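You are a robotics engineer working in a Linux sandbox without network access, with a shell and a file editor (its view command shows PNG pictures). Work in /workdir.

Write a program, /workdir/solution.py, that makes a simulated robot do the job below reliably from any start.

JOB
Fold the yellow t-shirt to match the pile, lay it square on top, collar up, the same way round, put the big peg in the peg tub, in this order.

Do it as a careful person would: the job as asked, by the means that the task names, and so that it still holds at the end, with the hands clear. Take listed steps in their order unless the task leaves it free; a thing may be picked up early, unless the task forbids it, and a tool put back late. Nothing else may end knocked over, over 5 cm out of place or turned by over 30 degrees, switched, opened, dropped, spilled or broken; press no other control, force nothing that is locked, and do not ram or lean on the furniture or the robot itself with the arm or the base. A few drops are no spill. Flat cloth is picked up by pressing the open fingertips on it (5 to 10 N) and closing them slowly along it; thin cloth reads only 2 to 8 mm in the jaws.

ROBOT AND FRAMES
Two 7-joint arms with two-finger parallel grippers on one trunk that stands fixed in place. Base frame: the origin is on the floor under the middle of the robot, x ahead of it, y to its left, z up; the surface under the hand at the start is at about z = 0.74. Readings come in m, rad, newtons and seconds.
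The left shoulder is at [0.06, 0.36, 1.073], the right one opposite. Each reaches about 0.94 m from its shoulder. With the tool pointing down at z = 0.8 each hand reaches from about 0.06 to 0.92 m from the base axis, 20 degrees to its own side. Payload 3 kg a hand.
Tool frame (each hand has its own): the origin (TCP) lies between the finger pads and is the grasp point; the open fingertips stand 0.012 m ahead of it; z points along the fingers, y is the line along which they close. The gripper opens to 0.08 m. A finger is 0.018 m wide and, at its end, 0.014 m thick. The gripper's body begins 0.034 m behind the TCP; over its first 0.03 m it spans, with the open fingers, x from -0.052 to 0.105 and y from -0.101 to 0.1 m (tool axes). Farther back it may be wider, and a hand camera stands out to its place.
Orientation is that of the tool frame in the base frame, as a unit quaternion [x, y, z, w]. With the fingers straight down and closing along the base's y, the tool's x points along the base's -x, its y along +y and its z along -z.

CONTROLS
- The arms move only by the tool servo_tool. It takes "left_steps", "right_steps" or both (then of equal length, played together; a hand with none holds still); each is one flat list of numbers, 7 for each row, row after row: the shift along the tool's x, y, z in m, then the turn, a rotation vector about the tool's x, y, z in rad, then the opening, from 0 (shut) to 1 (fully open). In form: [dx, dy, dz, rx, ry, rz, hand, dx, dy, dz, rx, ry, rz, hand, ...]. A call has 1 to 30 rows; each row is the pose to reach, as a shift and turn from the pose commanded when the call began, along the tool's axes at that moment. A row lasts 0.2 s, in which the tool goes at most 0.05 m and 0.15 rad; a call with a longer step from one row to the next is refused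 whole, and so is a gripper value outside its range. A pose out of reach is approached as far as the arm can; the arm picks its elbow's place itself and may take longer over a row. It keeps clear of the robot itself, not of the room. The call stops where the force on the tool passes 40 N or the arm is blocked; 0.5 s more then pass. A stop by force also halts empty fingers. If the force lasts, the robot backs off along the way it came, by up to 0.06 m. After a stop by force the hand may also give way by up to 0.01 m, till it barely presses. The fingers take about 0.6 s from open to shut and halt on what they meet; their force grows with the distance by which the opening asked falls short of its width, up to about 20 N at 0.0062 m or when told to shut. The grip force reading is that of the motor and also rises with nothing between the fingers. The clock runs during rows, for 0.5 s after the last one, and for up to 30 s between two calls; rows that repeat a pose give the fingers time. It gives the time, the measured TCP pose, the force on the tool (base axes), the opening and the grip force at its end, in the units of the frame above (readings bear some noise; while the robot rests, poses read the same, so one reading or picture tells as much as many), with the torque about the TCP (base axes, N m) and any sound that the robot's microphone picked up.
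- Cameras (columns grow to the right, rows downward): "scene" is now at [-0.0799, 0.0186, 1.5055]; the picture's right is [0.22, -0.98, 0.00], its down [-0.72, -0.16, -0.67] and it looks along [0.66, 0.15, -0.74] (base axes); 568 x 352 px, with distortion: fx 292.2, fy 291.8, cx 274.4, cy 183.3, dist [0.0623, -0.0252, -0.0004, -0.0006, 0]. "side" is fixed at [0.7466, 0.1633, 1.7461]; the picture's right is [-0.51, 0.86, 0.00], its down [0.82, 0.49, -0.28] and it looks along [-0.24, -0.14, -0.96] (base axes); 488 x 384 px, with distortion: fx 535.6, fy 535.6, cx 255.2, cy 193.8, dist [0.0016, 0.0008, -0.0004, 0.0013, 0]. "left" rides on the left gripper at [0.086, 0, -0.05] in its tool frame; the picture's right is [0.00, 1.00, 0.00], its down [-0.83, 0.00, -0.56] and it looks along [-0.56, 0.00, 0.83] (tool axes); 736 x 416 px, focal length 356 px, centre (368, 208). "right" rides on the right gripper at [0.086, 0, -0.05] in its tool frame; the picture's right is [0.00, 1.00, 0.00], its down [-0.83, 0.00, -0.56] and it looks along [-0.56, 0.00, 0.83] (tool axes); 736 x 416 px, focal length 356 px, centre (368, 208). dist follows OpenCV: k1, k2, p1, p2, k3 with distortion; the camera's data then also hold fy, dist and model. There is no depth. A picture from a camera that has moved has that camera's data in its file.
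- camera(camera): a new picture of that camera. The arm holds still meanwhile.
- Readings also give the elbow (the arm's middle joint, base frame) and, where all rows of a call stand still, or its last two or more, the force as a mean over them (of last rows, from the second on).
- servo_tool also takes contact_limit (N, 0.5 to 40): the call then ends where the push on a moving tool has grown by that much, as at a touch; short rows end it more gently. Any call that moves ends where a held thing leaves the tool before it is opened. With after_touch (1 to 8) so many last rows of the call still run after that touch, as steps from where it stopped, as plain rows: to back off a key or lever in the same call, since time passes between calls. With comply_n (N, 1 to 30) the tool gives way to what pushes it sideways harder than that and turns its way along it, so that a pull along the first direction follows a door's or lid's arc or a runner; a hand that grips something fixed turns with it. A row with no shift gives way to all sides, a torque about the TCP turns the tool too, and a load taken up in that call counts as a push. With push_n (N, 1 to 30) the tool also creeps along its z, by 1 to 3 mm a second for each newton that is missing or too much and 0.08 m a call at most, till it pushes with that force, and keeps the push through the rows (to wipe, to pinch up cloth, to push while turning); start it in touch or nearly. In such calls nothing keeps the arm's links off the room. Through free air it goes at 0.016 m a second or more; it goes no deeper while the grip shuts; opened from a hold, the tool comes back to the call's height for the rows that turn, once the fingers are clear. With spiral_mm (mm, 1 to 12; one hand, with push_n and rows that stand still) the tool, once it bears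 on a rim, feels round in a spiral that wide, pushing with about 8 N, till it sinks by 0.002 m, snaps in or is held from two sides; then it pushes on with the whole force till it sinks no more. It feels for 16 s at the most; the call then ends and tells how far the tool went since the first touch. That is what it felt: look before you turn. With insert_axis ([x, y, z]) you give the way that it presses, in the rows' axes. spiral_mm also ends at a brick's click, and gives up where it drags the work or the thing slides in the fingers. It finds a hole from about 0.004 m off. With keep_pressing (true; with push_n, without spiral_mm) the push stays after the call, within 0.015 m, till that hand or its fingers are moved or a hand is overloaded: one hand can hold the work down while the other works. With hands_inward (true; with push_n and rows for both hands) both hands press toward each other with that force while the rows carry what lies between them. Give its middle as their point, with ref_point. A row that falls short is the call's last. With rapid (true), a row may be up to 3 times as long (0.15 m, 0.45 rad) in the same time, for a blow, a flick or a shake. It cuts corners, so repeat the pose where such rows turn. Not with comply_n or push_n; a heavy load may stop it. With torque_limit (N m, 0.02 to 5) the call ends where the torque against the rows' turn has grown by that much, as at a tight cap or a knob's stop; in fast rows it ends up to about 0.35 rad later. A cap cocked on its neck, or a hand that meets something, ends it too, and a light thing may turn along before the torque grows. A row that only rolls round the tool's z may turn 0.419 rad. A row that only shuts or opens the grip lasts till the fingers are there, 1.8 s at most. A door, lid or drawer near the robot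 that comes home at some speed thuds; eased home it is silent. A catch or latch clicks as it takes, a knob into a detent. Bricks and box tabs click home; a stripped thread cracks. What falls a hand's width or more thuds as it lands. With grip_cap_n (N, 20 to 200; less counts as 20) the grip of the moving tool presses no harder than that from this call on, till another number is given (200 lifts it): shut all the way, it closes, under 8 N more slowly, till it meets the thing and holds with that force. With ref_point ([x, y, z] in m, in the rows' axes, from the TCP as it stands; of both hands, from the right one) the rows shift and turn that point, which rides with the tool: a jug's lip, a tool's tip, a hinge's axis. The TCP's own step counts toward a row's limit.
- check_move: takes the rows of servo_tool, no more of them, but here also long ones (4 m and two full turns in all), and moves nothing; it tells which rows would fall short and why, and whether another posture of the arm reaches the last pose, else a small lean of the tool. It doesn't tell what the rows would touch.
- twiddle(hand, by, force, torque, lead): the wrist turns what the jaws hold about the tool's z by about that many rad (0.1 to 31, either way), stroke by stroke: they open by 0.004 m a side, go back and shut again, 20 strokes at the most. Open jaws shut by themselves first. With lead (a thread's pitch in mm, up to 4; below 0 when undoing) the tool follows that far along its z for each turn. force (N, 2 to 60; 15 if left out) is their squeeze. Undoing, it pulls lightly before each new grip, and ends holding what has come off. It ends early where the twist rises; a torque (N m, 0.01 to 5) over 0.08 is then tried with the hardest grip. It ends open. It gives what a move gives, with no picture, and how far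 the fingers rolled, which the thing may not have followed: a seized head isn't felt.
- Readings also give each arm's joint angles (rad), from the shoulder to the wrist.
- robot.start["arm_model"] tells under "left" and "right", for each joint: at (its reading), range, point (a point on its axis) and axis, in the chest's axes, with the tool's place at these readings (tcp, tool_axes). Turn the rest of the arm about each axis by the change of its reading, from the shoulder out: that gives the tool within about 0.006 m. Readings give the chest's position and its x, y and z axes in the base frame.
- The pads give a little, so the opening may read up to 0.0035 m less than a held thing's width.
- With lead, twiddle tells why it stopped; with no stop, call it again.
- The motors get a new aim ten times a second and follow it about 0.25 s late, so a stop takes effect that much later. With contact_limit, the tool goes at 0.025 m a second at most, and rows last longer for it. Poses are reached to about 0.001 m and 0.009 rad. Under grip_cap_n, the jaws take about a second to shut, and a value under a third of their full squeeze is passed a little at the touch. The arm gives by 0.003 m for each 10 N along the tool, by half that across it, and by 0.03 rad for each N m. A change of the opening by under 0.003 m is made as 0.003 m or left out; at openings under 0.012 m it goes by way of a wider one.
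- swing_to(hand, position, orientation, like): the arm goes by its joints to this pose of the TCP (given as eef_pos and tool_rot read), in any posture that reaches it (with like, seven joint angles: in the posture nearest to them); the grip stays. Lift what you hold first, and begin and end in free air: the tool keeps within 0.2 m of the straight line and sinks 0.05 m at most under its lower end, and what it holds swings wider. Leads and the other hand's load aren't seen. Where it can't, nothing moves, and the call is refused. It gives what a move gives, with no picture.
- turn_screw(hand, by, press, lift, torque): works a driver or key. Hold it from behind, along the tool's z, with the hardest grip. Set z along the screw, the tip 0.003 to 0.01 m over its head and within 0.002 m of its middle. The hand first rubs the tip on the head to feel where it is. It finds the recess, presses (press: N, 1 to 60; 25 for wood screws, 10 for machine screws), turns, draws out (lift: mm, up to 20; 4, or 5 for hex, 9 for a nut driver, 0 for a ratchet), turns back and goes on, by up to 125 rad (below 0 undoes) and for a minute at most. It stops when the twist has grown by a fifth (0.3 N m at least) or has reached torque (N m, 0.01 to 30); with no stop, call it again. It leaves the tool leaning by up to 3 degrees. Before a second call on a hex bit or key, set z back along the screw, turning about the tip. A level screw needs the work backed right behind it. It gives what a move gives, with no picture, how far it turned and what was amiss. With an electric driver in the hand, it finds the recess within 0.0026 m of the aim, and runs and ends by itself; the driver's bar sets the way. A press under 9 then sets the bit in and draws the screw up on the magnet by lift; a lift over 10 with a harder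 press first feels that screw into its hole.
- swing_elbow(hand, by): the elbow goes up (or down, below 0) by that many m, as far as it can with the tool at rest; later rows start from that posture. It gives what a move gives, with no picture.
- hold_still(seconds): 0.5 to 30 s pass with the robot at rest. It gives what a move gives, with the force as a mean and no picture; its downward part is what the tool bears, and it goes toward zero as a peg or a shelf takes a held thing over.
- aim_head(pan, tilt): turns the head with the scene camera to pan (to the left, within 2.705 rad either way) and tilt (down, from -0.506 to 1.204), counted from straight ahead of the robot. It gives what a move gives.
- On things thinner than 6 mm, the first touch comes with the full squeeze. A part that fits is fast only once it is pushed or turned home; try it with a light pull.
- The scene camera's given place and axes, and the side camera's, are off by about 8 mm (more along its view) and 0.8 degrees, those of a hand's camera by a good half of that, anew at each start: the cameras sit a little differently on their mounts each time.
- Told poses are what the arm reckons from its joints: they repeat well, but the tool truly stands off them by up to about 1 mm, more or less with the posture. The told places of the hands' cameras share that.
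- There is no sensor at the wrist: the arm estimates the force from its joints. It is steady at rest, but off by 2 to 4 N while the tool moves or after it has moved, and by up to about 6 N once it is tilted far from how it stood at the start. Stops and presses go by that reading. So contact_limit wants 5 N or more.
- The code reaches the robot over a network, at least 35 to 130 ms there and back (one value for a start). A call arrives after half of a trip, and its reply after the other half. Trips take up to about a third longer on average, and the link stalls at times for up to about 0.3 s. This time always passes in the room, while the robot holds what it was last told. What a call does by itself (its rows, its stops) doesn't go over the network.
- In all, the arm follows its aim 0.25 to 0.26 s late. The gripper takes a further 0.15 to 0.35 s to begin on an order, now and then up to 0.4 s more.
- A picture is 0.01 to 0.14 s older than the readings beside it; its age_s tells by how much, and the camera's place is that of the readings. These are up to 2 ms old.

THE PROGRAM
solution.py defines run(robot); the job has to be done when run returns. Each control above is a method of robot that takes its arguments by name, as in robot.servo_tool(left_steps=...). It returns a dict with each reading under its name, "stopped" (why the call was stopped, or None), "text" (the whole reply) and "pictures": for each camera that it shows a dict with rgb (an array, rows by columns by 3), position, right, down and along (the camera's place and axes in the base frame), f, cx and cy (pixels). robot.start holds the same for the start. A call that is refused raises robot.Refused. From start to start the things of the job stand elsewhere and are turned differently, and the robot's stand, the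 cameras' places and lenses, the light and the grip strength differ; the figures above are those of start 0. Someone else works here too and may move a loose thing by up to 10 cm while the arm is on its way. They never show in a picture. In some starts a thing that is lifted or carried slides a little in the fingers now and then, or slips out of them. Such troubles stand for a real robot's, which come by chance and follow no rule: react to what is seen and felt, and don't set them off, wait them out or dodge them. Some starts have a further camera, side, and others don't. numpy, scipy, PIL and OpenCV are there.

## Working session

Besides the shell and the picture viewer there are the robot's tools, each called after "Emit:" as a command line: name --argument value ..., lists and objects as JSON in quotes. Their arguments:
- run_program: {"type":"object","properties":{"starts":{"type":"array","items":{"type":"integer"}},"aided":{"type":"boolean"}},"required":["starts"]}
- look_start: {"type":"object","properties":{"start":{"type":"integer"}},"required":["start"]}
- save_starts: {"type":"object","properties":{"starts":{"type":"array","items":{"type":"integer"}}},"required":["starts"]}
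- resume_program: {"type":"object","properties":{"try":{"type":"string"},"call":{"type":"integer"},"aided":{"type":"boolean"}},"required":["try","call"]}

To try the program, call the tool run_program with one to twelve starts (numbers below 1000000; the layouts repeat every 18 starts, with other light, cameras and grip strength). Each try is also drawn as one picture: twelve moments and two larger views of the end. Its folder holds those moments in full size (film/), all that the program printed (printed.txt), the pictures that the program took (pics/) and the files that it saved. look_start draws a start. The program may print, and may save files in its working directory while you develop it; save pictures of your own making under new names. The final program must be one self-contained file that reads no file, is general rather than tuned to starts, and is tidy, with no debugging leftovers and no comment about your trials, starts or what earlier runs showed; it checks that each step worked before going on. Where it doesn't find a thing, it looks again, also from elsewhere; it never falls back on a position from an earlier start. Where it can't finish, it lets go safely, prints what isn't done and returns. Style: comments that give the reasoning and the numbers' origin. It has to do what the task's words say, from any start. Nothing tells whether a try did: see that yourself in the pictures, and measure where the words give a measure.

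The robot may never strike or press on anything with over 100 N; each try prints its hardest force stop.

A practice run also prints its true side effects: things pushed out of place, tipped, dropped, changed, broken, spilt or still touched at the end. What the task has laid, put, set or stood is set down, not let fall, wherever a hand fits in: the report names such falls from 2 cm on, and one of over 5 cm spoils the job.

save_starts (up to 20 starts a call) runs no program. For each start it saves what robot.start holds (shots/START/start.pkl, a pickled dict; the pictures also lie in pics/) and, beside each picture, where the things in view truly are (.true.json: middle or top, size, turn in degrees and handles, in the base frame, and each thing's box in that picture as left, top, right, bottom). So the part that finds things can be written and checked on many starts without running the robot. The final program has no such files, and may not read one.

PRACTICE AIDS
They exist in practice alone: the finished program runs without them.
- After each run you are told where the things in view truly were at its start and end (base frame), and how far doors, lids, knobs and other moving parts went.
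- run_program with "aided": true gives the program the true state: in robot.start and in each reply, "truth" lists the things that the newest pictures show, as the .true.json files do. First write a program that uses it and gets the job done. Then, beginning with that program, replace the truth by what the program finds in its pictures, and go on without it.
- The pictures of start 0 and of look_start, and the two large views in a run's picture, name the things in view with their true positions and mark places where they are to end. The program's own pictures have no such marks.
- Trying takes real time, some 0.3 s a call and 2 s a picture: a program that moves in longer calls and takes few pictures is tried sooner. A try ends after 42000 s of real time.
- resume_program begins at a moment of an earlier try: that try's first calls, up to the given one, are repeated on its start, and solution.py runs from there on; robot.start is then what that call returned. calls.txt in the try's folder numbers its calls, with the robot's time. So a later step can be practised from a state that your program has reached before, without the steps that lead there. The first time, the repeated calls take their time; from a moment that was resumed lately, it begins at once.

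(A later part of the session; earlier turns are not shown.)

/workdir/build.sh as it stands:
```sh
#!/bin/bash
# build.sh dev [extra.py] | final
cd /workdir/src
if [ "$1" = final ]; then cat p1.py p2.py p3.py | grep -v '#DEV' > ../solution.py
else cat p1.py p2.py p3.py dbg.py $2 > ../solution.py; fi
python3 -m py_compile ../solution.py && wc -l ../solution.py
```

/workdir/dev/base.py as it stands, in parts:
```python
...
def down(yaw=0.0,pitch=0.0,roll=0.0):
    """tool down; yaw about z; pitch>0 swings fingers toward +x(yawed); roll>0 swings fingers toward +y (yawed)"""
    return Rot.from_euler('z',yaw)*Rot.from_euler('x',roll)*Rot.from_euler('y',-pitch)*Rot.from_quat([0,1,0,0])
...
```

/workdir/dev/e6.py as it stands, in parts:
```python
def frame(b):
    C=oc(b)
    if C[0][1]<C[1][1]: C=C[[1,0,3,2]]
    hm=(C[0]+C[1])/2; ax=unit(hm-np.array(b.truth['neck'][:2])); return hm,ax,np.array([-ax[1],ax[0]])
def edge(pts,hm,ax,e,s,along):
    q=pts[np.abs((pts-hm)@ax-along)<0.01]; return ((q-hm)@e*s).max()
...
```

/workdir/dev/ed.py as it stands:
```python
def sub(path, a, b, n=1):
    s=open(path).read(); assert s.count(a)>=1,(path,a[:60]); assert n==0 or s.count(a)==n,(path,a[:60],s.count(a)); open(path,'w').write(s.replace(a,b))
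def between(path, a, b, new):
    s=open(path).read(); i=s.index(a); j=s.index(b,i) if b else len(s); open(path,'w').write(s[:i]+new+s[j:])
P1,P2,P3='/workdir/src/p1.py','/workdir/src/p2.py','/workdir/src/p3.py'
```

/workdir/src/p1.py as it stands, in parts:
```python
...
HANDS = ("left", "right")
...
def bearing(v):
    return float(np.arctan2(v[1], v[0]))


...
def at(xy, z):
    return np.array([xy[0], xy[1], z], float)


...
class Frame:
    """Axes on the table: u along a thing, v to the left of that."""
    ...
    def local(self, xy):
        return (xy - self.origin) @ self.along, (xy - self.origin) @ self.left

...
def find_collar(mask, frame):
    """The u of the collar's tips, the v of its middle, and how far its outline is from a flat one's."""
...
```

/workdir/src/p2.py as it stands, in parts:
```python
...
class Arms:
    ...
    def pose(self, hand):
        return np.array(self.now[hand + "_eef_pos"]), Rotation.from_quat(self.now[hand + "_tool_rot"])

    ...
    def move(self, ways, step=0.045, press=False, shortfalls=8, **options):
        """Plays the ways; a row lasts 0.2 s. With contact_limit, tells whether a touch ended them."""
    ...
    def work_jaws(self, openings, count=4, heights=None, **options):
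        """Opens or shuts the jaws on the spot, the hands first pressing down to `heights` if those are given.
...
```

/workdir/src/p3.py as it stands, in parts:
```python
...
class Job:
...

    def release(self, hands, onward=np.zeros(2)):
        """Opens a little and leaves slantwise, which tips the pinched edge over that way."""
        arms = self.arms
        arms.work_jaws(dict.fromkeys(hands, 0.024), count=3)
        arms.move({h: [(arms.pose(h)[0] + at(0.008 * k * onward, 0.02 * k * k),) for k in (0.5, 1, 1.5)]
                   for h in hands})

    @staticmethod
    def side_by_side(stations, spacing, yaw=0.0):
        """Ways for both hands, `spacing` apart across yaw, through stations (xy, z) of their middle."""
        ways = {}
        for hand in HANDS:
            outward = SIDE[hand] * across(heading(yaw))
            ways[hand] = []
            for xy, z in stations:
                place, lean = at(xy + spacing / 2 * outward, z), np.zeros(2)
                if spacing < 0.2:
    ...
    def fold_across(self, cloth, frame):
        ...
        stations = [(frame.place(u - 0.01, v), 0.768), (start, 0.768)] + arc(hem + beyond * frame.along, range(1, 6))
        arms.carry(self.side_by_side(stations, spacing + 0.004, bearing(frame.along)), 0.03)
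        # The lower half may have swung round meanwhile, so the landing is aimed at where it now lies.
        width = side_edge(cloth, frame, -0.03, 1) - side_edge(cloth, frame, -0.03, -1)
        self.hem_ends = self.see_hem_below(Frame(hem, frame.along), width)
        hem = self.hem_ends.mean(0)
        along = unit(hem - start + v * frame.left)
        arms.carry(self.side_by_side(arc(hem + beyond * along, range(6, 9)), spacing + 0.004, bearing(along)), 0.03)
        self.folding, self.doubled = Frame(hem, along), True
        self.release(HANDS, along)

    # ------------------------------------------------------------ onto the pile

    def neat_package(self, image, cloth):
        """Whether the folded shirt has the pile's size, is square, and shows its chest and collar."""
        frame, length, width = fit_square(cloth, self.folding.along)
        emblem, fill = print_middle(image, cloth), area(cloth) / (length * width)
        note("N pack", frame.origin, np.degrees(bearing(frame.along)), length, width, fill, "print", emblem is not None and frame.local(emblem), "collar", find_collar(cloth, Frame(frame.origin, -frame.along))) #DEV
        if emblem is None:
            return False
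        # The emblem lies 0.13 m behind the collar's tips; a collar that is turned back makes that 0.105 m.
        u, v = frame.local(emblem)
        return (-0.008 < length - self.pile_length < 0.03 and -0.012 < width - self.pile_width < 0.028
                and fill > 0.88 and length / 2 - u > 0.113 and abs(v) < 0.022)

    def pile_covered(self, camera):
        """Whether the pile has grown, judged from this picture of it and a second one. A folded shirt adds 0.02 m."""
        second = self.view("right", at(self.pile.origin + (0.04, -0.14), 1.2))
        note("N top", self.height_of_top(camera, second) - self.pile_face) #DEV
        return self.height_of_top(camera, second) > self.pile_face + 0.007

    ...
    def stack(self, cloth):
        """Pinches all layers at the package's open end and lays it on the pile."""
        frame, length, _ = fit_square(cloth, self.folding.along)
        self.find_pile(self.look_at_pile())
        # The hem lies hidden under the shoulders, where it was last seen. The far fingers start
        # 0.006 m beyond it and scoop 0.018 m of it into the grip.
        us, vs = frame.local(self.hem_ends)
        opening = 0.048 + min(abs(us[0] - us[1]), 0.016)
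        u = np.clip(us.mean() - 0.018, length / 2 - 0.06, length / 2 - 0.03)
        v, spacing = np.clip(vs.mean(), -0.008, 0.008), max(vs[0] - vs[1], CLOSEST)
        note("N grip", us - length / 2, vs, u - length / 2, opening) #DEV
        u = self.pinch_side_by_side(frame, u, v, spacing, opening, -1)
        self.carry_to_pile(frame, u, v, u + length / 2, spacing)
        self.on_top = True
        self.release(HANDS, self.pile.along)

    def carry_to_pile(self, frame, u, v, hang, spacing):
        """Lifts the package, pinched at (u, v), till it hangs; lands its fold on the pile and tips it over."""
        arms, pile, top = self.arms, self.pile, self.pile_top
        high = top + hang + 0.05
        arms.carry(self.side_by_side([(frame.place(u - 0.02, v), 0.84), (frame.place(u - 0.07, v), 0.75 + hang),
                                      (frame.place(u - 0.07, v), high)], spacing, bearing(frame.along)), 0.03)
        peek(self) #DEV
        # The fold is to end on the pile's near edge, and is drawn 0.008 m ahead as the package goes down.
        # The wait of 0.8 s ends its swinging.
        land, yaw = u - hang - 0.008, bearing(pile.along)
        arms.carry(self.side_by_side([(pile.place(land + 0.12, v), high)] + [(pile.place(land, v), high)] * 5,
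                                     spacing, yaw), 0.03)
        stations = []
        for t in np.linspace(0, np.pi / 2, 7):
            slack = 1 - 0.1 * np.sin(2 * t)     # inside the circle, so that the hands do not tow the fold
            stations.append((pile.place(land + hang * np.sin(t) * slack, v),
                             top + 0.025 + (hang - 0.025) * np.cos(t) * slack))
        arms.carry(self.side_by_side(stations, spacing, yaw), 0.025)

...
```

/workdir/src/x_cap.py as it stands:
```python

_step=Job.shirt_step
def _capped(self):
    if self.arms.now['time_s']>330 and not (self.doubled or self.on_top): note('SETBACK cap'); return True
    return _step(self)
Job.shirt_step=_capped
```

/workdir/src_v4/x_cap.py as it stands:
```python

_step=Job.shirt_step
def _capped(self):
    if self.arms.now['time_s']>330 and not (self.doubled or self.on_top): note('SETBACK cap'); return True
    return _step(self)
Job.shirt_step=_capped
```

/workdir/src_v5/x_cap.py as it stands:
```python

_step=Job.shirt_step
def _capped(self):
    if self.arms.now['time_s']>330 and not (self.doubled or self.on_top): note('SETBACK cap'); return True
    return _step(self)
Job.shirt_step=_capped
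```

View /workdir/pics/a.jpg

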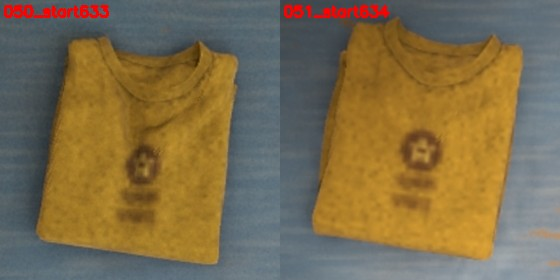

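```bash
cd /workdir; python3 - <<'E'
exec(open('/workdir/dev/ed.py').read())
between(P3,'''    def release(self, hands''','''    @staticmethod
    def side_by_side''','''    def release(self, hands, onward=np.zeros(2), way=((0.004, 0.005), (0.008, 0.02), (0.012, 0.045))):
        """Opens a little and leaves through steps (onward, up), which tips the pinched edge over that way."""
        arms = self.arms
        arms.work_jaws(dict.fromkeys(hands, 0.024), count=3)
        arms.move({h: [(arms.pose(h)[0] + at(ahead * onward, up),) for ahead, up in way] for h in hands})

''')
sub(P3,'''        self.folding, self.doubled = Frame(hem, along), True
        self.release(HANDS, along)
''','''        self.folding, self.doubled = Frame(hem, along), True
        # The shoulders' edge stands 0.03 m high in the jaws and may fall back on the chest: the near fingers wipe it flat.
        self.release(HANDS, along, ((0.012, 0.002), (0.026, 0.002), (0.038, 0.005), (0.041, 0.045)))
'''.replace("The shoulders' edge stands 0.03 m high in the jaws and may fall back on the chest: the near fingers wipe it flat.","The shoulders' edge stands 0.03 m high and may fall back on the chest: the near fingers wipe it flat."))
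sub(P3,'''        # The hem lies hidden under the shoulders, where it was last seen. The far fingers start
        # 0.006 m beyond it and scoop 0.018 m of it into the grip.
''','''        # The hem lies hidden under the shoulders: where it was last seen or, if the package has slid ahead since,
        # 0.195 m from the fold. The far fingers start 0.006 m beyond it and scoop 0.018 m of it into the grip.
''')
sub(P3,'''u = np.clip(us.mean() - 0.018, length / 2 - 0.06, length / 2 - 0.03)''','''u = np.clip(max(us.mean(), 0.195 - length / 2) - 0.018, length / 2 - 0.06, length / 2 - 0.03)''')
between(P3,'''        # The emblem lies 0.13 m behind''','''    def pile_covered''','''        # The emblem lies 0.127 m behind the collar's tips; a collar that stands up or is turned back takes off 0.01 m.
        u, v = frame.local(emblem)
        tips = -find_collar(cloth, Frame(frame.origin, -frame.along))[0]
        return (-0.008 < length - self.pile_length < 0.03 and -0.012 < width - self.pile_width < 0.028
                and fill > 0.88 and tips - u > 0.12 and abs(v) < 0.022)

''')
sub(P3,'''        # The fold is to end on the pile's near edge, and is drawn 0.008 m ahead as the package goes down.
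        # The wait of 0.8 s ends its swinging.
        land, yaw = u - hang - 0.008, bearing(pile.along)
''','''        # The fold is to end on the pile's near edge. As the package goes down, it settles 0.008 m ahead
        # and 0.003 m to the left. The wait of 0.8 s ends its swinging.
        land, v, yaw = u - hang - 0.008, v - 0.003, bearing(pile.along)
''')
E
./build.sh dev x_cap.py; awk 'length>120 && !/#DEV/{print FILENAME":"FNR": "length}' src/p?.py; grep -h "N pack" runs/0{35,36,37,38,39,46}_start*/log.txt | python3 -c "
import sys,re
o=[]
for l in sys.stdin:
    m=re.search(r'\] \S+ (\S+) \S+ \S+ print \[(\S+) \S+\] collar \[(\S+)',l)
    if m: o.append((round(-float(m[3])-float(m[2]),3),round(float(m[1]),3)))
print(sorted(o))"
```

```text
1443 ../solution.py
[(0.109, 0.199), (0.11, 0.197), (0.114, 0.21), (0.115, 0.218), (0.116, 0.197), (0.117, 0.202), (0.123, 0.219), (0.124, 0.215), (0.124, 0.219), (0.124, 0.221), (0.125, 0.209), (0.125, 0.222), (0.126, 0.214), (0.126, 0.215), (0.126, 0.219), (0.126, 0.219), (0.126, 0.22), (0.126, 0.22), (0.127, 0.208), (0.127, 0.222), (0.128, 0.216), (0.128, 0.218), (0.128, 0.218), (0.128, 0.221), (0.128, 0.221), (0.128, 0.224), (0.129, 0.213), (0.129, 0.216), (0.129, 0.218), (0.129, 0.219), (0.129, 0.22), (0.129, 0.223), (0.13, 0.21), (0.13, 0.221), (0.132, 0.212), (0.132, 0.217), (0.132, 0.22), (0.133, 0.21), (0.133, 0.222), (0.134, 0.21), (0.134, 0.22)]
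```

```bash
cd /workdir; ls; ls src dev; wc -l src/*.py; cat build.sh
```

```text
__pycache__
build.sh
dev
exp.json
pics
runs
shots
solution.py
src
src_v1
src_v2
src_v3
src_v4
src_v5
start0
variant.txt
dev:
acr.py
base.py
cal.py
e1.py
e2.py
e3.py
e4.py
e5.py
e6.py
e7.py
e8.py
ed.py
f1.py
fin.py
fin2.py
fin3.py
fin4.py
folds.py
hang.py
hemend.py
kin.py
lg.sh
lib.py
lib2.py
m1.py
midhem.py
midhem2.py
mont.py
ops.py
pin1.py
pin2.py
pk.py
reach.py
rel.py
rf.py
rf2.py
seq.py
show.py
slv.py
st.py
steps.py
stk.py
sum.py
sum2.py
sw.py
t1.py
t2.py
t3.py
t4.py
tl.sh
tops.py
vis.py

src:
dbg.py
p1.py
p2.py
p3.py
x_cap.py
x_first.py
x_fold.py
x_left.py
x_measure.py
x_pack.py
x_peg.py
x_reach.py
x_reach2.py
x_reach3.py
x_rej.py
x_rel.py
x_stack.py
x_sweep.py
   45 src/dbg.py
  355 src/p1.py
  220 src/p2.py
  817 src/p3.py
    6 src/x_cap.py
   15 src/x_first.py
    7 src/x_fold.py
    6 src/x_left.py
   27 src/x_measure.py
   57 src/x_pack.py
   13 src/x_peg.py
   32 src/x_reach.py
   33 src/x_reach2.py
   26 src/x_reach3.py
   12 src/x_rej.py
    9 src/x_rel.py
   11 src/x_stack.py
   11 src/x_sweep.py
 1702 total
#!/bin/bash
# build.sh dev [extra.py] | final
cd /workdir/src
if [ "$1" = final ]; then cat p1.py p2.py p3.py | grep -v '#DEV' > ../solution.py
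else cat p1.py p2.py p3.py dbg.py $2 > ../solution.py; fi
python3 -m py_compile ../solution.py && wc -l ../solution.py
```

```bash
cd /workdir; cat src/p3.py | sed -n 1,420p
```

```text
# ---------------------------------------------------------------- the job

LOOK_PITCH = 0.45       # leaning back by this, a hand's camera looks almost straight down
PEG_OPENING = 0.036     # 8 mm of play on either side of the peg
CLOSEST = 0.138         # the least spacing of the hands at which the wrists stay clear of each other
OUTWARD = {"left": -np.pi / 2, "right": np.pi / 2}      # cameras outside, so the hands can stand close


class Job:
    def __init__(self, robot):
        self.arms = Arms(robot)
        self.setbacks, self.trouble = 0, ""     # how many in a row, and the last one's reason
        self.pile = self.peg = self.tub = None
        self.peg_home = None                    # the pose in which the peg in hand was taken
        self.start_over()

    def start_over(self):
        self.by_sleeves, self.hem_lays = False, 0   # how the shirt was last laid
        self.unopened = 0                           # lifts in a row at which it did not fall open
        self.folding = None                         # once folding has begun: where it should lie
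        self.doubled = self.on_top = False          # the last fold is made; it has been laid on the pile

    def persist(self, step, tries):
        """Repeats a step till it reports that it is done, letting go after each setback."""
        self.setbacks = 0
        for _ in range(tries):
            try:
                done, self.setbacks = step(), 0
            except (Setback, ValueError, self.arms.robot.Refused) as why:   # ValueError: an outline is missing
                note("SETBACK", repr(why), "" if isinstance(why, Setback) else __import__("traceback").format_exc()[-400:]) #DEV
                done, self.setbacks, self.trouble = False, self.setbacks + 1, str(why)
                self.let_go()
            if done or self.setbacks > 10:
                return done
        return False

    def stuck(self):
        """What has failed three times in a row would fail again: the shirt then has to be laid anew."""
        return self.setbacks >= 3

    def elsewhere(self, size):
        """No shift at first, and after each setback one in a new direction, so that it is not repeated."""
        return size * heading(2.4 * self.setbacks) * (self.setbacks > 0)

    # ------------------------------------------------------------ looking

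    def park(self, hand):
        """Out of the other hand's way and view."""
        place = np.array([0.42, SIDE[hand] * 0.45, 1.05])
        if np.linalg.norm(self.arms.pose(hand)[0] - place) > 0.02:
            self.arms.swing(hand, place, tool(0))

    def view(self, hand, position, yaw=0.0):
        """A picture from above, with the jaws wide open so that they hide little."""
        out, z = position[:2] - SHOULDER[hand], position[2]
        reach = 0.62 + 0.8 * (1.2 - z)      # of a hand that leans back like this, by the arm's model
        position = at(SHOULDER[hand] + out * min(1, reach / np.linalg.norm(out)), z)
        self.arms.swing(hand, position, tool(yaw, -LOOK_PITCH * heading(yaw)))
        if self.arms.opening[hand] < WIDE:
            self.arms.work_jaws({hand: WIDE})
        return self.arms.picture(hand)

    def look(self, hand, xy, height=1.27):
        self.arms.rise(opening=WIDE)
        self.park(OTHER[hand])
        return self.view(hand, at(xy, height))

    def survey(self):
        """Three views by each hand give its camera's mount, the table's edges and the pile."""
        self.arms.rise()
        self.arms.mount, self.pile = {h: np.zeros(6) for h in HANDS}, None
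        views, shift = {}, at(self.elsewhere(0.08), 0)
        for hand in HANDS:
            side = SIDE[hand]
            self.park(OTHER[hand])
            # Half a turn shows the camera's sideways errors, a shift its height and roll.
            taken = [self.view(hand, shift + (0.56, side * 0.25, 1.22), -side * np.pi),
                     self.view(hand, shift + (0.58, side * 0.15, 1.20)),
                     self.view(hand, shift + (0.50, side * 0.30, 1.27))]
            self.arms.mount[hand] = mount_error(taken)
            views[hand] = [remounted(camera, self.arms.mount[hand]) for camera in taken]
        self.find_table([camera for hand in HANDS for camera in views[hand]])
        self.pile_face = TABLE_Z + 0.04     # a first guess: two folded shirts
        self.find_pile(views["right"][2])
        self.pile_face = self.height_of_top(views["right"][0], views["right"][2])
        self.pile_top = self.pile_face + 0.007      # the collar and the folds stand this much over the chest
        self.find_pile(views["right"][2])
        self.half = self.pile_width / 2     # the sides are folded this far from the shirt's middle
        return True

    def find_table(self, cameras):
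        """The table's four edges, which keep yellow, red or green things elsewhere in the room out of the search."""
        bare = np.any([is_table(as_map(camera, TABLE_Z)) for camera in cameras], axis=0)
        found = patches(morph(bare, cv2.MORPH_OPEN, 0.02), 0.3)
        if not found:
            raise Setback("the table is not in sight")
        # Medians over lines, because grey things beside the table may join its patch here and there.
        x, y = np.where(found[0], GRID[..., 0], np.nan), np.where(found[0], GRID[..., 1], np.nan)
        columns, rows = found[0].sum(0) > 150, found[0].sum(1) > 400
        self.near = np.percentile(np.nanmin(x[:, columns], 0), 70)
        self.far = np.median(np.nanmax(x[:, columns], 0))
        self.right_end, self.left_end = np.median(np.nanmin(y[rows], 1)), np.median(np.nanmax(y[rows], 1))
        note("table", self.near, self.far, self.right_end, self.left_end) #DEV

    def over_table(self, margin):
        """The map's cells over the table, or within `margin` of it."""
        x, y = GRID[..., 0], GRID[..., 1]
        return ((x > self.near - margin) & (x < self.far + margin)
                & (y > self.right_end - margin) & (y < self.left_end + margin))

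    def cloths(self, image):
        return patches(morph(is_yellow(image) & self.over_table(0.04), cv2.MORPH_OPEN, 0.004), 0.01)

    def find_pile(self, camera):
        """The pile is a yellow rectangle with a print: the truest one at first, later the one nearest its place."""
        image, found = as_map(camera, self.pile_face), []
        for cloth in self.cloths(image):
            frame, length, width = fit_box(cloth)
            fill, emblem = area(cloth) / (length * width), print_middle(image, cloth)
            off = np.linalg.norm(frame.origin - self.pile.origin) if self.pile else 0
            if fill > 0.85 and length < 0.3 and emblem is not None and off < 0.15:
                found.append((off - 0.1 * fill, frame, length, width, emblem, GRID[cloth][:, 1].max()))
        if not found:
            raise Setback("the pile is not in sight")
        best = min(found, key=lambda entry: entry[0])
        self.pile, self.pile_length, self.pile_width, self.pile_print, self.pile_edge = best[1:]
        note("pile", self.pile.origin, np.degrees(bearing(self.pile.along)), self.pile_length, self.pile_width, self.pile_face, "print", self.pile.local(self.pile_print)) #DEV

    def look_at_pile(self):
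        return self.look("right", self.pile.origin + 0.04 * AHEAD + self.elsewhere(0.04), 1.2)

    def height_of_top(self, first, second):
        """The height at which two views of the pile's middle agree best."""
        u, v = self.pile.local(GRID)
        middle = GRID[(np.abs(u) < 0.08) & (np.abs(v) < 0.05)][None]

        def green(camera, z):
            pixel = to_pixel(camera, middle, z).astype(np.float32)
            return cv2.remap(camera["rgb"], pixel[..., 0], pixel[..., 1], cv2.INTER_LINEAR)[0, :, 1]

        return max(TABLE_Z + np.arange(0.01, 0.12, 0.001),
                   key=lambda z: np.corrcoef(green(first, z), green(second, z))[0, 1])

    def on_pile(self, xy, margin):
        u, v = self.pile.local(xy)
        return (np.abs(u) < self.pile_length / 2 + margin) & (np.abs(v) < self.pile_width / 2 + margin)

    def loose_cloth(self, image):
        """The largest cloth beside the pile, or None."""
        image[self.on_pile(GRID, 0.012)] = 1
        # What is left of the pile here, by perspective, is a sliver; the shirt covers 0.03 m2 or more.
        return next((c for c in self.cloths(image) if area(morph(c, cv2.MORPH_OPEN, 0.025)) > 0.006), None)

    def see_shirt(self):
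        """The map and the mask of the shirt, if the left hand finds it on its side of the table."""
        views = [((0.54, 0.22), 1.27, 0.005), ((0.50, 0.08), 1.22, 0.005), ((0.48, 0.42), 1.27, 0.005)]
        if self.doubled:    # from straight above, and for the height of a package's edges
            views.insert(0, ((0.63, self.folding.origin[1]), 1.15, 0.016))
        for xy, height, thickness in views:
            image = as_map(self.look("left", xy, height), TABLE_Z + thickness)
            cloth = self.loose_cloth(image)
            if cloth is not None and GRID[cloth][:, 1].mean() > -0.05:
                return image, cloth
        return None

    # ------------------------------------------------------------ handling cloth

    def approach(self, spots, opening, surface):
        """Brings the open hands low over their spots. A swing may graze the other arm, so it ends well apart."""
        arms = self.arms
        hover = {h: at(xy, surface + 0.14) for h, (xy, _, _) in spots.items()}
        ways = {h: [(at(xy, surface + 0.045), rotation, opening)] for h, (xy, rotation, _) in spots.items()}
        if len(spots) == 2:
            left, right = spots["left"][0], spots["right"][0]
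            if right[1] > max(0.15, left[1] - 0.08) and right[0] < left[0] - 0.15:
                # The right hand has to slip in under the left forearm, which stays high till then.
                hover = {"left": at(left, 0.95), "right": np.array([right[0], 0.0, 0.88])}
                ways["left"][:0] = [(None, None, opening), (None,)]
                ways["right"][:0] = [((right[0], 0.12, 0.80), None, opening), (at(right, 0.795),)]
            else:
                for hand in HANDS:
                    hover[hand][1] += SIDE[hand] * max(0.26 - np.linalg.norm(left - right), 0) / 2
        for hand, (_, rotation, _) in spots.items():
            arms.swing(hand, hover[hand], rotation)
        arms.move(ways, 0.025)

    def pinch(self, spots, opening, surface=TABLE_Z, firmer=()):
        """Takes the cloth at spots = {hand: (xy, rotation, the way further into the cloth)}.

        Gives how far each hand has drawn the cloth outward by bites that missed: a finger's travel for each.
        """
        arms, self.peg_home, drawn = self.arms, None, dict.fromkeys(spots, 0.0)
        self.approach(spots, opening, surface)
        for deeper in (0, 0.005, 0.012):
            todo = {h: xy + deeper * inward for h, (xy, _, inward) in spots.items() if not arms.holds(h)}
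            if deeper:
                arms.work_jaws(dict.fromkeys(todo, opening + deeper))
                arms.move({h: [(at(arms.pose(h)[0], surface + 0.035),), (at(xy, surface + 0.035),)]
                           for h, xy in todo.items()})
            # Fingertips 1 mm over the surface press two layers with 5 N and four with 10 N; each further mm adds 3 N.
            # The lowest corner of a leaning finger must not be driven far into the table.
            fingers = hand_hull(opening + deeper)[1]
            heights = {h: surface + max(FINGERTIP + 0.001, -spots[h][1].apply(fingers)[:, 2].min() - 0.0005)
                       - 0.002 * (h in firmer) - deeper / 8 for h in todo}
            # The hands first feel their way to 7 mm above that, as the cloth may be thick.
            if arms.move({h: [(at(xy, heights[h] + 0.007),)] for h, xy in todo.items()}, contact_limit=12):
                heights = {h: max(arms.pose(h)[0][2] - 0.004, heights[h]) for h in todo}
            arms.work_jaws(dict.fromkeys(todo, 0), heights=heights, grip_cap_n=20)
            # A weak grip may only need more time. On a thick bunch the jaws stall, and a second bite firms it.
            for again in (False, True):
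                weak = [h for h in todo if arms.holds(h) and arms.now[h + "_gripper_force"] < 12]
                if weak and again:
                    note("second bite", weak) #DEV
                    arms.work_jaws({h: arms.gap(h) + 0.006 for h in weak}, count=2)
                if weak:
                    arms.work_jaws(dict.fromkeys(weak, 0))
            # A poor bite shows on lifting by 1 cm, which leaves the cloth where it is.
            arms.move({h: [(at(arms.pose(h)[0], heights[h] + 0.012),)] * 2 for h in todo})
            if all(arms.holds(h) for h in spots):
                return drawn
            drawn = {h: drawn[h] + (0 if arms.holds(h) else (opening + deeper) / 2) for h in spots}
        raise Setback("the fingers did not catch the cloth")

    def release(self, hands, onward=np.zeros(2), way=((0.004, 0.005), (0.008, 0.02), (0.012, 0.045))):
        """Opens a little and leaves through steps (onward, up), which tips the pinched edge over that way."""
        arms = self.arms
        arms.work_jaws(dict.fromkeys(hands, 0.024), count=3)
        arms.move({h: [(arms.pose(h)[0] + at(ahead * onward, up),) for ahead, up in way] for h in hands})

    @staticmethod
    def side_by_side(stations, spacing, yaw=0.0):
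        """Ways for both hands, `spacing` apart across yaw, through stations (xy, z) of their middle."""
        ways = {}
        for hand in HANDS:
            outward = SIDE[hand] * across(heading(yaw))
            ways[hand] = []
            for xy, z in stations:
                place, lean = at(xy + spacing / 2 * outward, z), np.zeros(2)
                if spacing < 0.2:
                    # The wrists lean apart; not the right one on the table, as its camera may be over the pile.
                    # In the air they also stay 0.42 m ahead, so that the left arm clears the trunk.
                    apart = 0.2 if hand == "left" else np.interp(z, (0.76, 0.768, 0.805), (0, 0.07, 0.2))
                    lean = -apart * outward - np.interp(z, (0.82, 0.94), (0, 1)) * max(0.42 - xy[0], 0) / 0.21 * AHEAD
                ways[hand].append((place, tool_at(hand, place, yaw + OUTWARD[hand], lean=lean)))
        return ways

    def pinch_side_by_side(self, frame, u, v, spacing, opening, inward, surface=TABLE_Z):
        """Both hands pinch level with each other, closing along the frame. Gives their u after it."""
        ways = self.side_by_side([(frame.place(u, v), surface + FINGERTIP)], spacing, bearing(frame.along))
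        self.pinch({h: (way[0][0][:2], way[0][1], inward * frame.along) for h, way in ways.items()}, opening, surface)
        return frame.local(np.mean([self.arms.pose(h)[0][:2] for h in HANDS], axis=0))[0]

    def put_down(self, hands):
        """Takes what hangs from these hands to the free part of the table and lowers it till they are down."""
        arms = self.arms
        self.start_over()
        for hand in set(HANDS) - set(hands):
            arms.move({hand: [(at(arms.pose(hand)[0], max(arms.pose(hand)[0][2], 0.92)), None, WIDE)]})
            self.park(hand)
        middle = np.mean([arms.pose(h)[0] for h in hands], axis=0)
        x, y = max(self.near + 0.2, 0.5), self.lane()[1]
        stations = [at(middle, max(middle[2], 0.9)), (x, y, 0.86)]
        if middle[1] < self.pile_edge + 0.12:
            # To clear the pile: from one hand the shirt hangs 0.5 m at most, a package from both half of that.
            high = 1.28 if len(hands) == 1 else 1.08
            stations[:1] = [at(middle, max(middle[2], 1.0)), (x, middle[1], high), (x, self.pile_edge + 0.12, high)]
        arms.move({h: [(arms.pose(h)[0] - middle + place, tool_at(h, place, OUTWARD[h]) if len(hands) == 1 else None)
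                       for place in stations] for h in hands})
        arms.move({h: [(at(arms.pose(h)[0], TABLE_Z + 0.03),)] for h in hands}, contact_limit=8)

    def let_go(self):
        """After a setback: what is still in hand is lowered onto the table, not dropped."""
        arms = self.arms
        held = [h for h in HANDS if arms.holds(h)]
        with suppress(Setback):
            if held and self.peg_home:
                self.carry_peg(held[0], *self.peg_home, self.pile_top + SHIRT_THICKNESS)
                self.set_down(held[0], self.peg_home[0])
            elif held and max(arms.pose(h)[0][2] for h in held) > TABLE_Z + 0.05:
                self.put_down(held)
        with suppress(Setback):
            arms.work_jaws({h: max(arms.opening[h], 0.035) for h in HANDS})
            arms.rise()

    # ------------------------------------------------------------ spreading the shirt

    def lane(self):
        """Where the flat shirt is to lie: the x of its collar's tips and the y of its middle.

        The left hand needs 0.32 m from its shoulder, and the right sleeve reaches 0.25 m toward the pile.
        """
        return max(self.near + 0.012, 0.34), max(self.pile_edge + 0.27, 0.19)

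    def draw_out(self, cloth, corner, inward):
        """The left hand lifts the shirt by a corner and lays it in a line; the right takes the far end.

        Gives the span at which to hold it, or None if it had to be put down again.
        """
        arms, middle = self.arms, GRID[cloth].mean(0)
        spot = corner + 0.006 * inward      # a small bite: a deeper one catches the layers above as well
        rotation = tool_at("left", spot, easy_yaw("left", spot, bearing(inward)), True)
        self.pinch({"left": (spot, rotation, inward)}, 0.024)
        x = np.clip(middle[0], self.near + 0.22, max(0.54, self.near + 0.22))
        y = max(self.pile_edge + 0.07, -0.04)
        # The shirt hangs 0.5 m at most. Sinking at 45 degrees lays it down without piling it up.
        arms.carry({"left": [(at(spot, 0.95),), ((x, y, 1.31), tool(OUTWARD["left"])), ((x, y + 0.08, 1.23),),
                             ((x, y + 0.30, 1.03),), ((x, y + 0.46, 0.86),)]})
        arms.swing("right", (x, y - 0.04, 1.02), tool(OUTWARD["right"], -0.15 * LEFT))
        image = as_map(arms.picture("right"), TABLE_Z + 0.008)
        image[self.on_pile(GRID, 0.012)] = 1
        lines = [c for c in self.cloths(image) if GRID[c][:, 1].max() > y + 0.2]
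        if not lines:
            raise Setback("the end of the shirt is not in sight")
        line, edge = lines[0], outline(lines[0])
        if edge[:, 1].min() > y + 0.14:
            # It has not fallen open. With this corner laid out clear of the rest, the next bite is a clean one.
            arms.carry({"left": [((x, y + 0.55, 0.765),)]})
            self.release(["left"])
            return None
        end = line & (GRID[..., 1] < edge[:, 1].min() + 0.1)
        # The other sleeve is a tab too narrow for a 0.13 m disc. It lies on the collar's
        # side of the line, which is the far one unless the near one has the clearly larger tab.
        tabs, beyond = end & ~morph(line, cv2.MORPH_OPEN, 0.065), GRID[..., 0] > GRID[end][:, 0].mean()
        side = -1 if area(tabs & ~beyond) > 1.7 * area(tabs & beyond) else 1
        tip = edge[np.argmax(edge @ [0.5 * side, -1])]
        spot = spot_within(line, tip, 0.015)
        note("tab", side, area(tabs & ~beyond), area(tabs & beyond), tip, spot) #DEV
        self.pinch({"right": (spot, tool_at("right", spot, OUTWARD["right"]), LEFT)}, 0.04)
        return min(SLEEVE_SPAN, np.linalg.norm(arms.pose("left")[0] - arms.pose("right")[0]) + 0.03)

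    def lay_by_sleeves(self, span):
        """Hung from both sleeves the body falls flat; laid toward the robot it leaves the hem in the open."""
        x, y = max(self.near + 0.05, 0.39), self.lane()[1]
        self.arms.carry(self.side_by_side([((x + 0.24, y), 1.0), ((x + 0.34, y), 1.13), ((x + 0.28, y), 1.07),
                                           ((x + 0.08, y), 0.83), ((x, y), 0.765)], span))
        self.release(HANDS)

    def lay_by_hem(self, cloth, hem, width):
        """Hung from the hem the shoulders fall open too; laid away from the robot it is flat."""
        corners = [spot_within(cloth, hem.place(-0.014, s * (width / 2 - 0.016)), 0.01) for s in (1, -1)]
        corners.sort(key=lambda xy: -xy[1])
        inward = unit(corners[1] - corners[0])
        self.pinch({hand: (xy, tool_at(hand, xy, bearing(SIDE[hand] * inward)), -hem.along)
                    for hand, xy in zip(HANDS, corners)}, 0.034)
        x, y = self.lane()
        # The collar lands 0.04 m early, with the hands going forward, so that its tips are dragged out flat.
        self.arms.carry(self.side_by_side([((x + 0.24, y), 0.97), ((x, y), 1.21), ((x - 0.08, y), 1.21),
                                           ((x - 0.03, y), 1.17), ((x + 0.10, y), 1.06), ((x + 0.34, y), 0.83),
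                                           ((x + 0.42, y), 0.768)], np.linalg.norm(corners[0] - corners[1])))
        self.release(HANDS, AHEAD)

    @staticmethod
    def lies_flat(cloth, hem, width):
        """Whether the shirt has its full width and length, the hem ahead and both shoulders spread."""
        if hem.along[0] < 0.95 or width < 0.95 * BODY_WIDTH:
            return False
        tips, middle, misfit = find_collar(cloth, hem)
        note("flat?", hem.origin, np.degrees(bearing(hem.along)), width, "collar", tips, middle, misfit) #DEV
        return -tips > SHIRT_LENGTH - 0.015 and abs(middle) < 0.02 and misfit < 0.0055

    def lay_by_apex(self, cloth):
        """If one hand had a corner of the hem, the free sleeve is now the apex of a triangle, on that
        hand's side. That hand takes the apex, the other its sleeve again."""
        corners = {h: farthest_corner(cloth, SIDE[h] * LEFT - 0.5 * AHEAD, 0) for h in HANDS}
        apex = farthest_corner(cloth, AHEAD, 0.5)
        corners[min(HANDS, key=lambda h: abs(corners[h][0][1] - apex[0][1]))] = apex
        spots = {h: spot_within(cloth, xy, 0.012) for h, (xy, _) in corners.items()}
        self.pinch({h: (xy, tool_at(h, xy, easy_yaw(h, xy, bearing(corners[h][1])), True), corners[h][1])
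                    for h, xy in spots.items()}, 0.034)
        self.lay_by_sleeves(min(SLEEVE_SPAN, np.linalg.norm(spots["left"] - spots["right"]) + 0.06))

    def spread_further(self, image, cloth):
        """One step toward a flat shirt, or the first fold if it is flat."""
        hem, width = find_hem(cloth) or (None, 0)
        flat = hem is not None and self.lies_flat(cloth, hem, width)
        # Shoulders that are still turned back show some of the print though the shirt lies face down.
        face_up = hem is not None and area(find_print(image, cloth) & (flat | (hem.local(GRID)[0] > -0.28))) > 0.0002
        by_sleeves, self.by_sleeves = self.by_sleeves, False
        back_up = hem is not None and not face_up and not self.stuck()
        if back_up and flat:
            self.fold_right(cloth, hem)
        elif back_up and hem.along[0] > 0.6 and self.hem_lays < 3:
            self.hem_lays += 1
            self.lay_by_hem(cloth, hem, width)
        elif by_sleeves and not hem:
            self.lay_by_apex(cloth)
        else:
            # What sticks out farthest is a sleeve or a corner of the hem. Face up, the hands have to
            # change sleeves. If a corner has failed twice, the end that hung lowest is the next to try.
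            toward = 0.15 * LEFT
            if face_up:
                toward = -hem.left - 0.3 * hem.along
            elif self.unopened and self.unopened % 2 == 0:
                toward = -0.6 * LEFT
            radius = np.linalg.norm(GRID - SHOULDER["left"], axis=-1)
            in_reach = cloth & self.over_table(-0.005) & (radius > 0.27) & (radius < 0.83)
            span = self.draw_out(cloth, *farthest_corner(in_reach, toward + self.elsewhere(0.6)))
            self.hem_lays, self.unopened = 0, 0 if span else self.unopened + 1
            if span:
                self.lay_by_sleeves(span)
                self.by_sleeves = True

    # ------------------------------------------------------------ folding

    def fold_side(self, cloth, frame, side, line, slide=0.0):
        """Turns one side over along v = line, the left hand at the hem and the right at the sleeve.

        With `slide` the hands first draw the whole shirt that far outward.
        """
        arms, out, yaw = self.arms, side * frame.left, bearing(frame.along)
        # On the left side the right wrist has to pass under the left forearm, which is higher nearer the robot.
        leans = {"left": np.zeros(2), "right": 0.22 * frame.along * (side > 0)}
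        # Closing across the edge takes a narrow ridge and leaves no lump. The sleeve is taken
        # by its end, or it would stay behind and stick out of the fold.
        spots = {h: frame.place(u, side_edge(cloth, frame, u, side) - side * 0.012)
                 for h, u in (("left", -0.022), ("right", -0.335))}
        if side > 0:
            # Leaning fingers touch only with an edge each. Unless both stand firmly on the cloth, it slides
```

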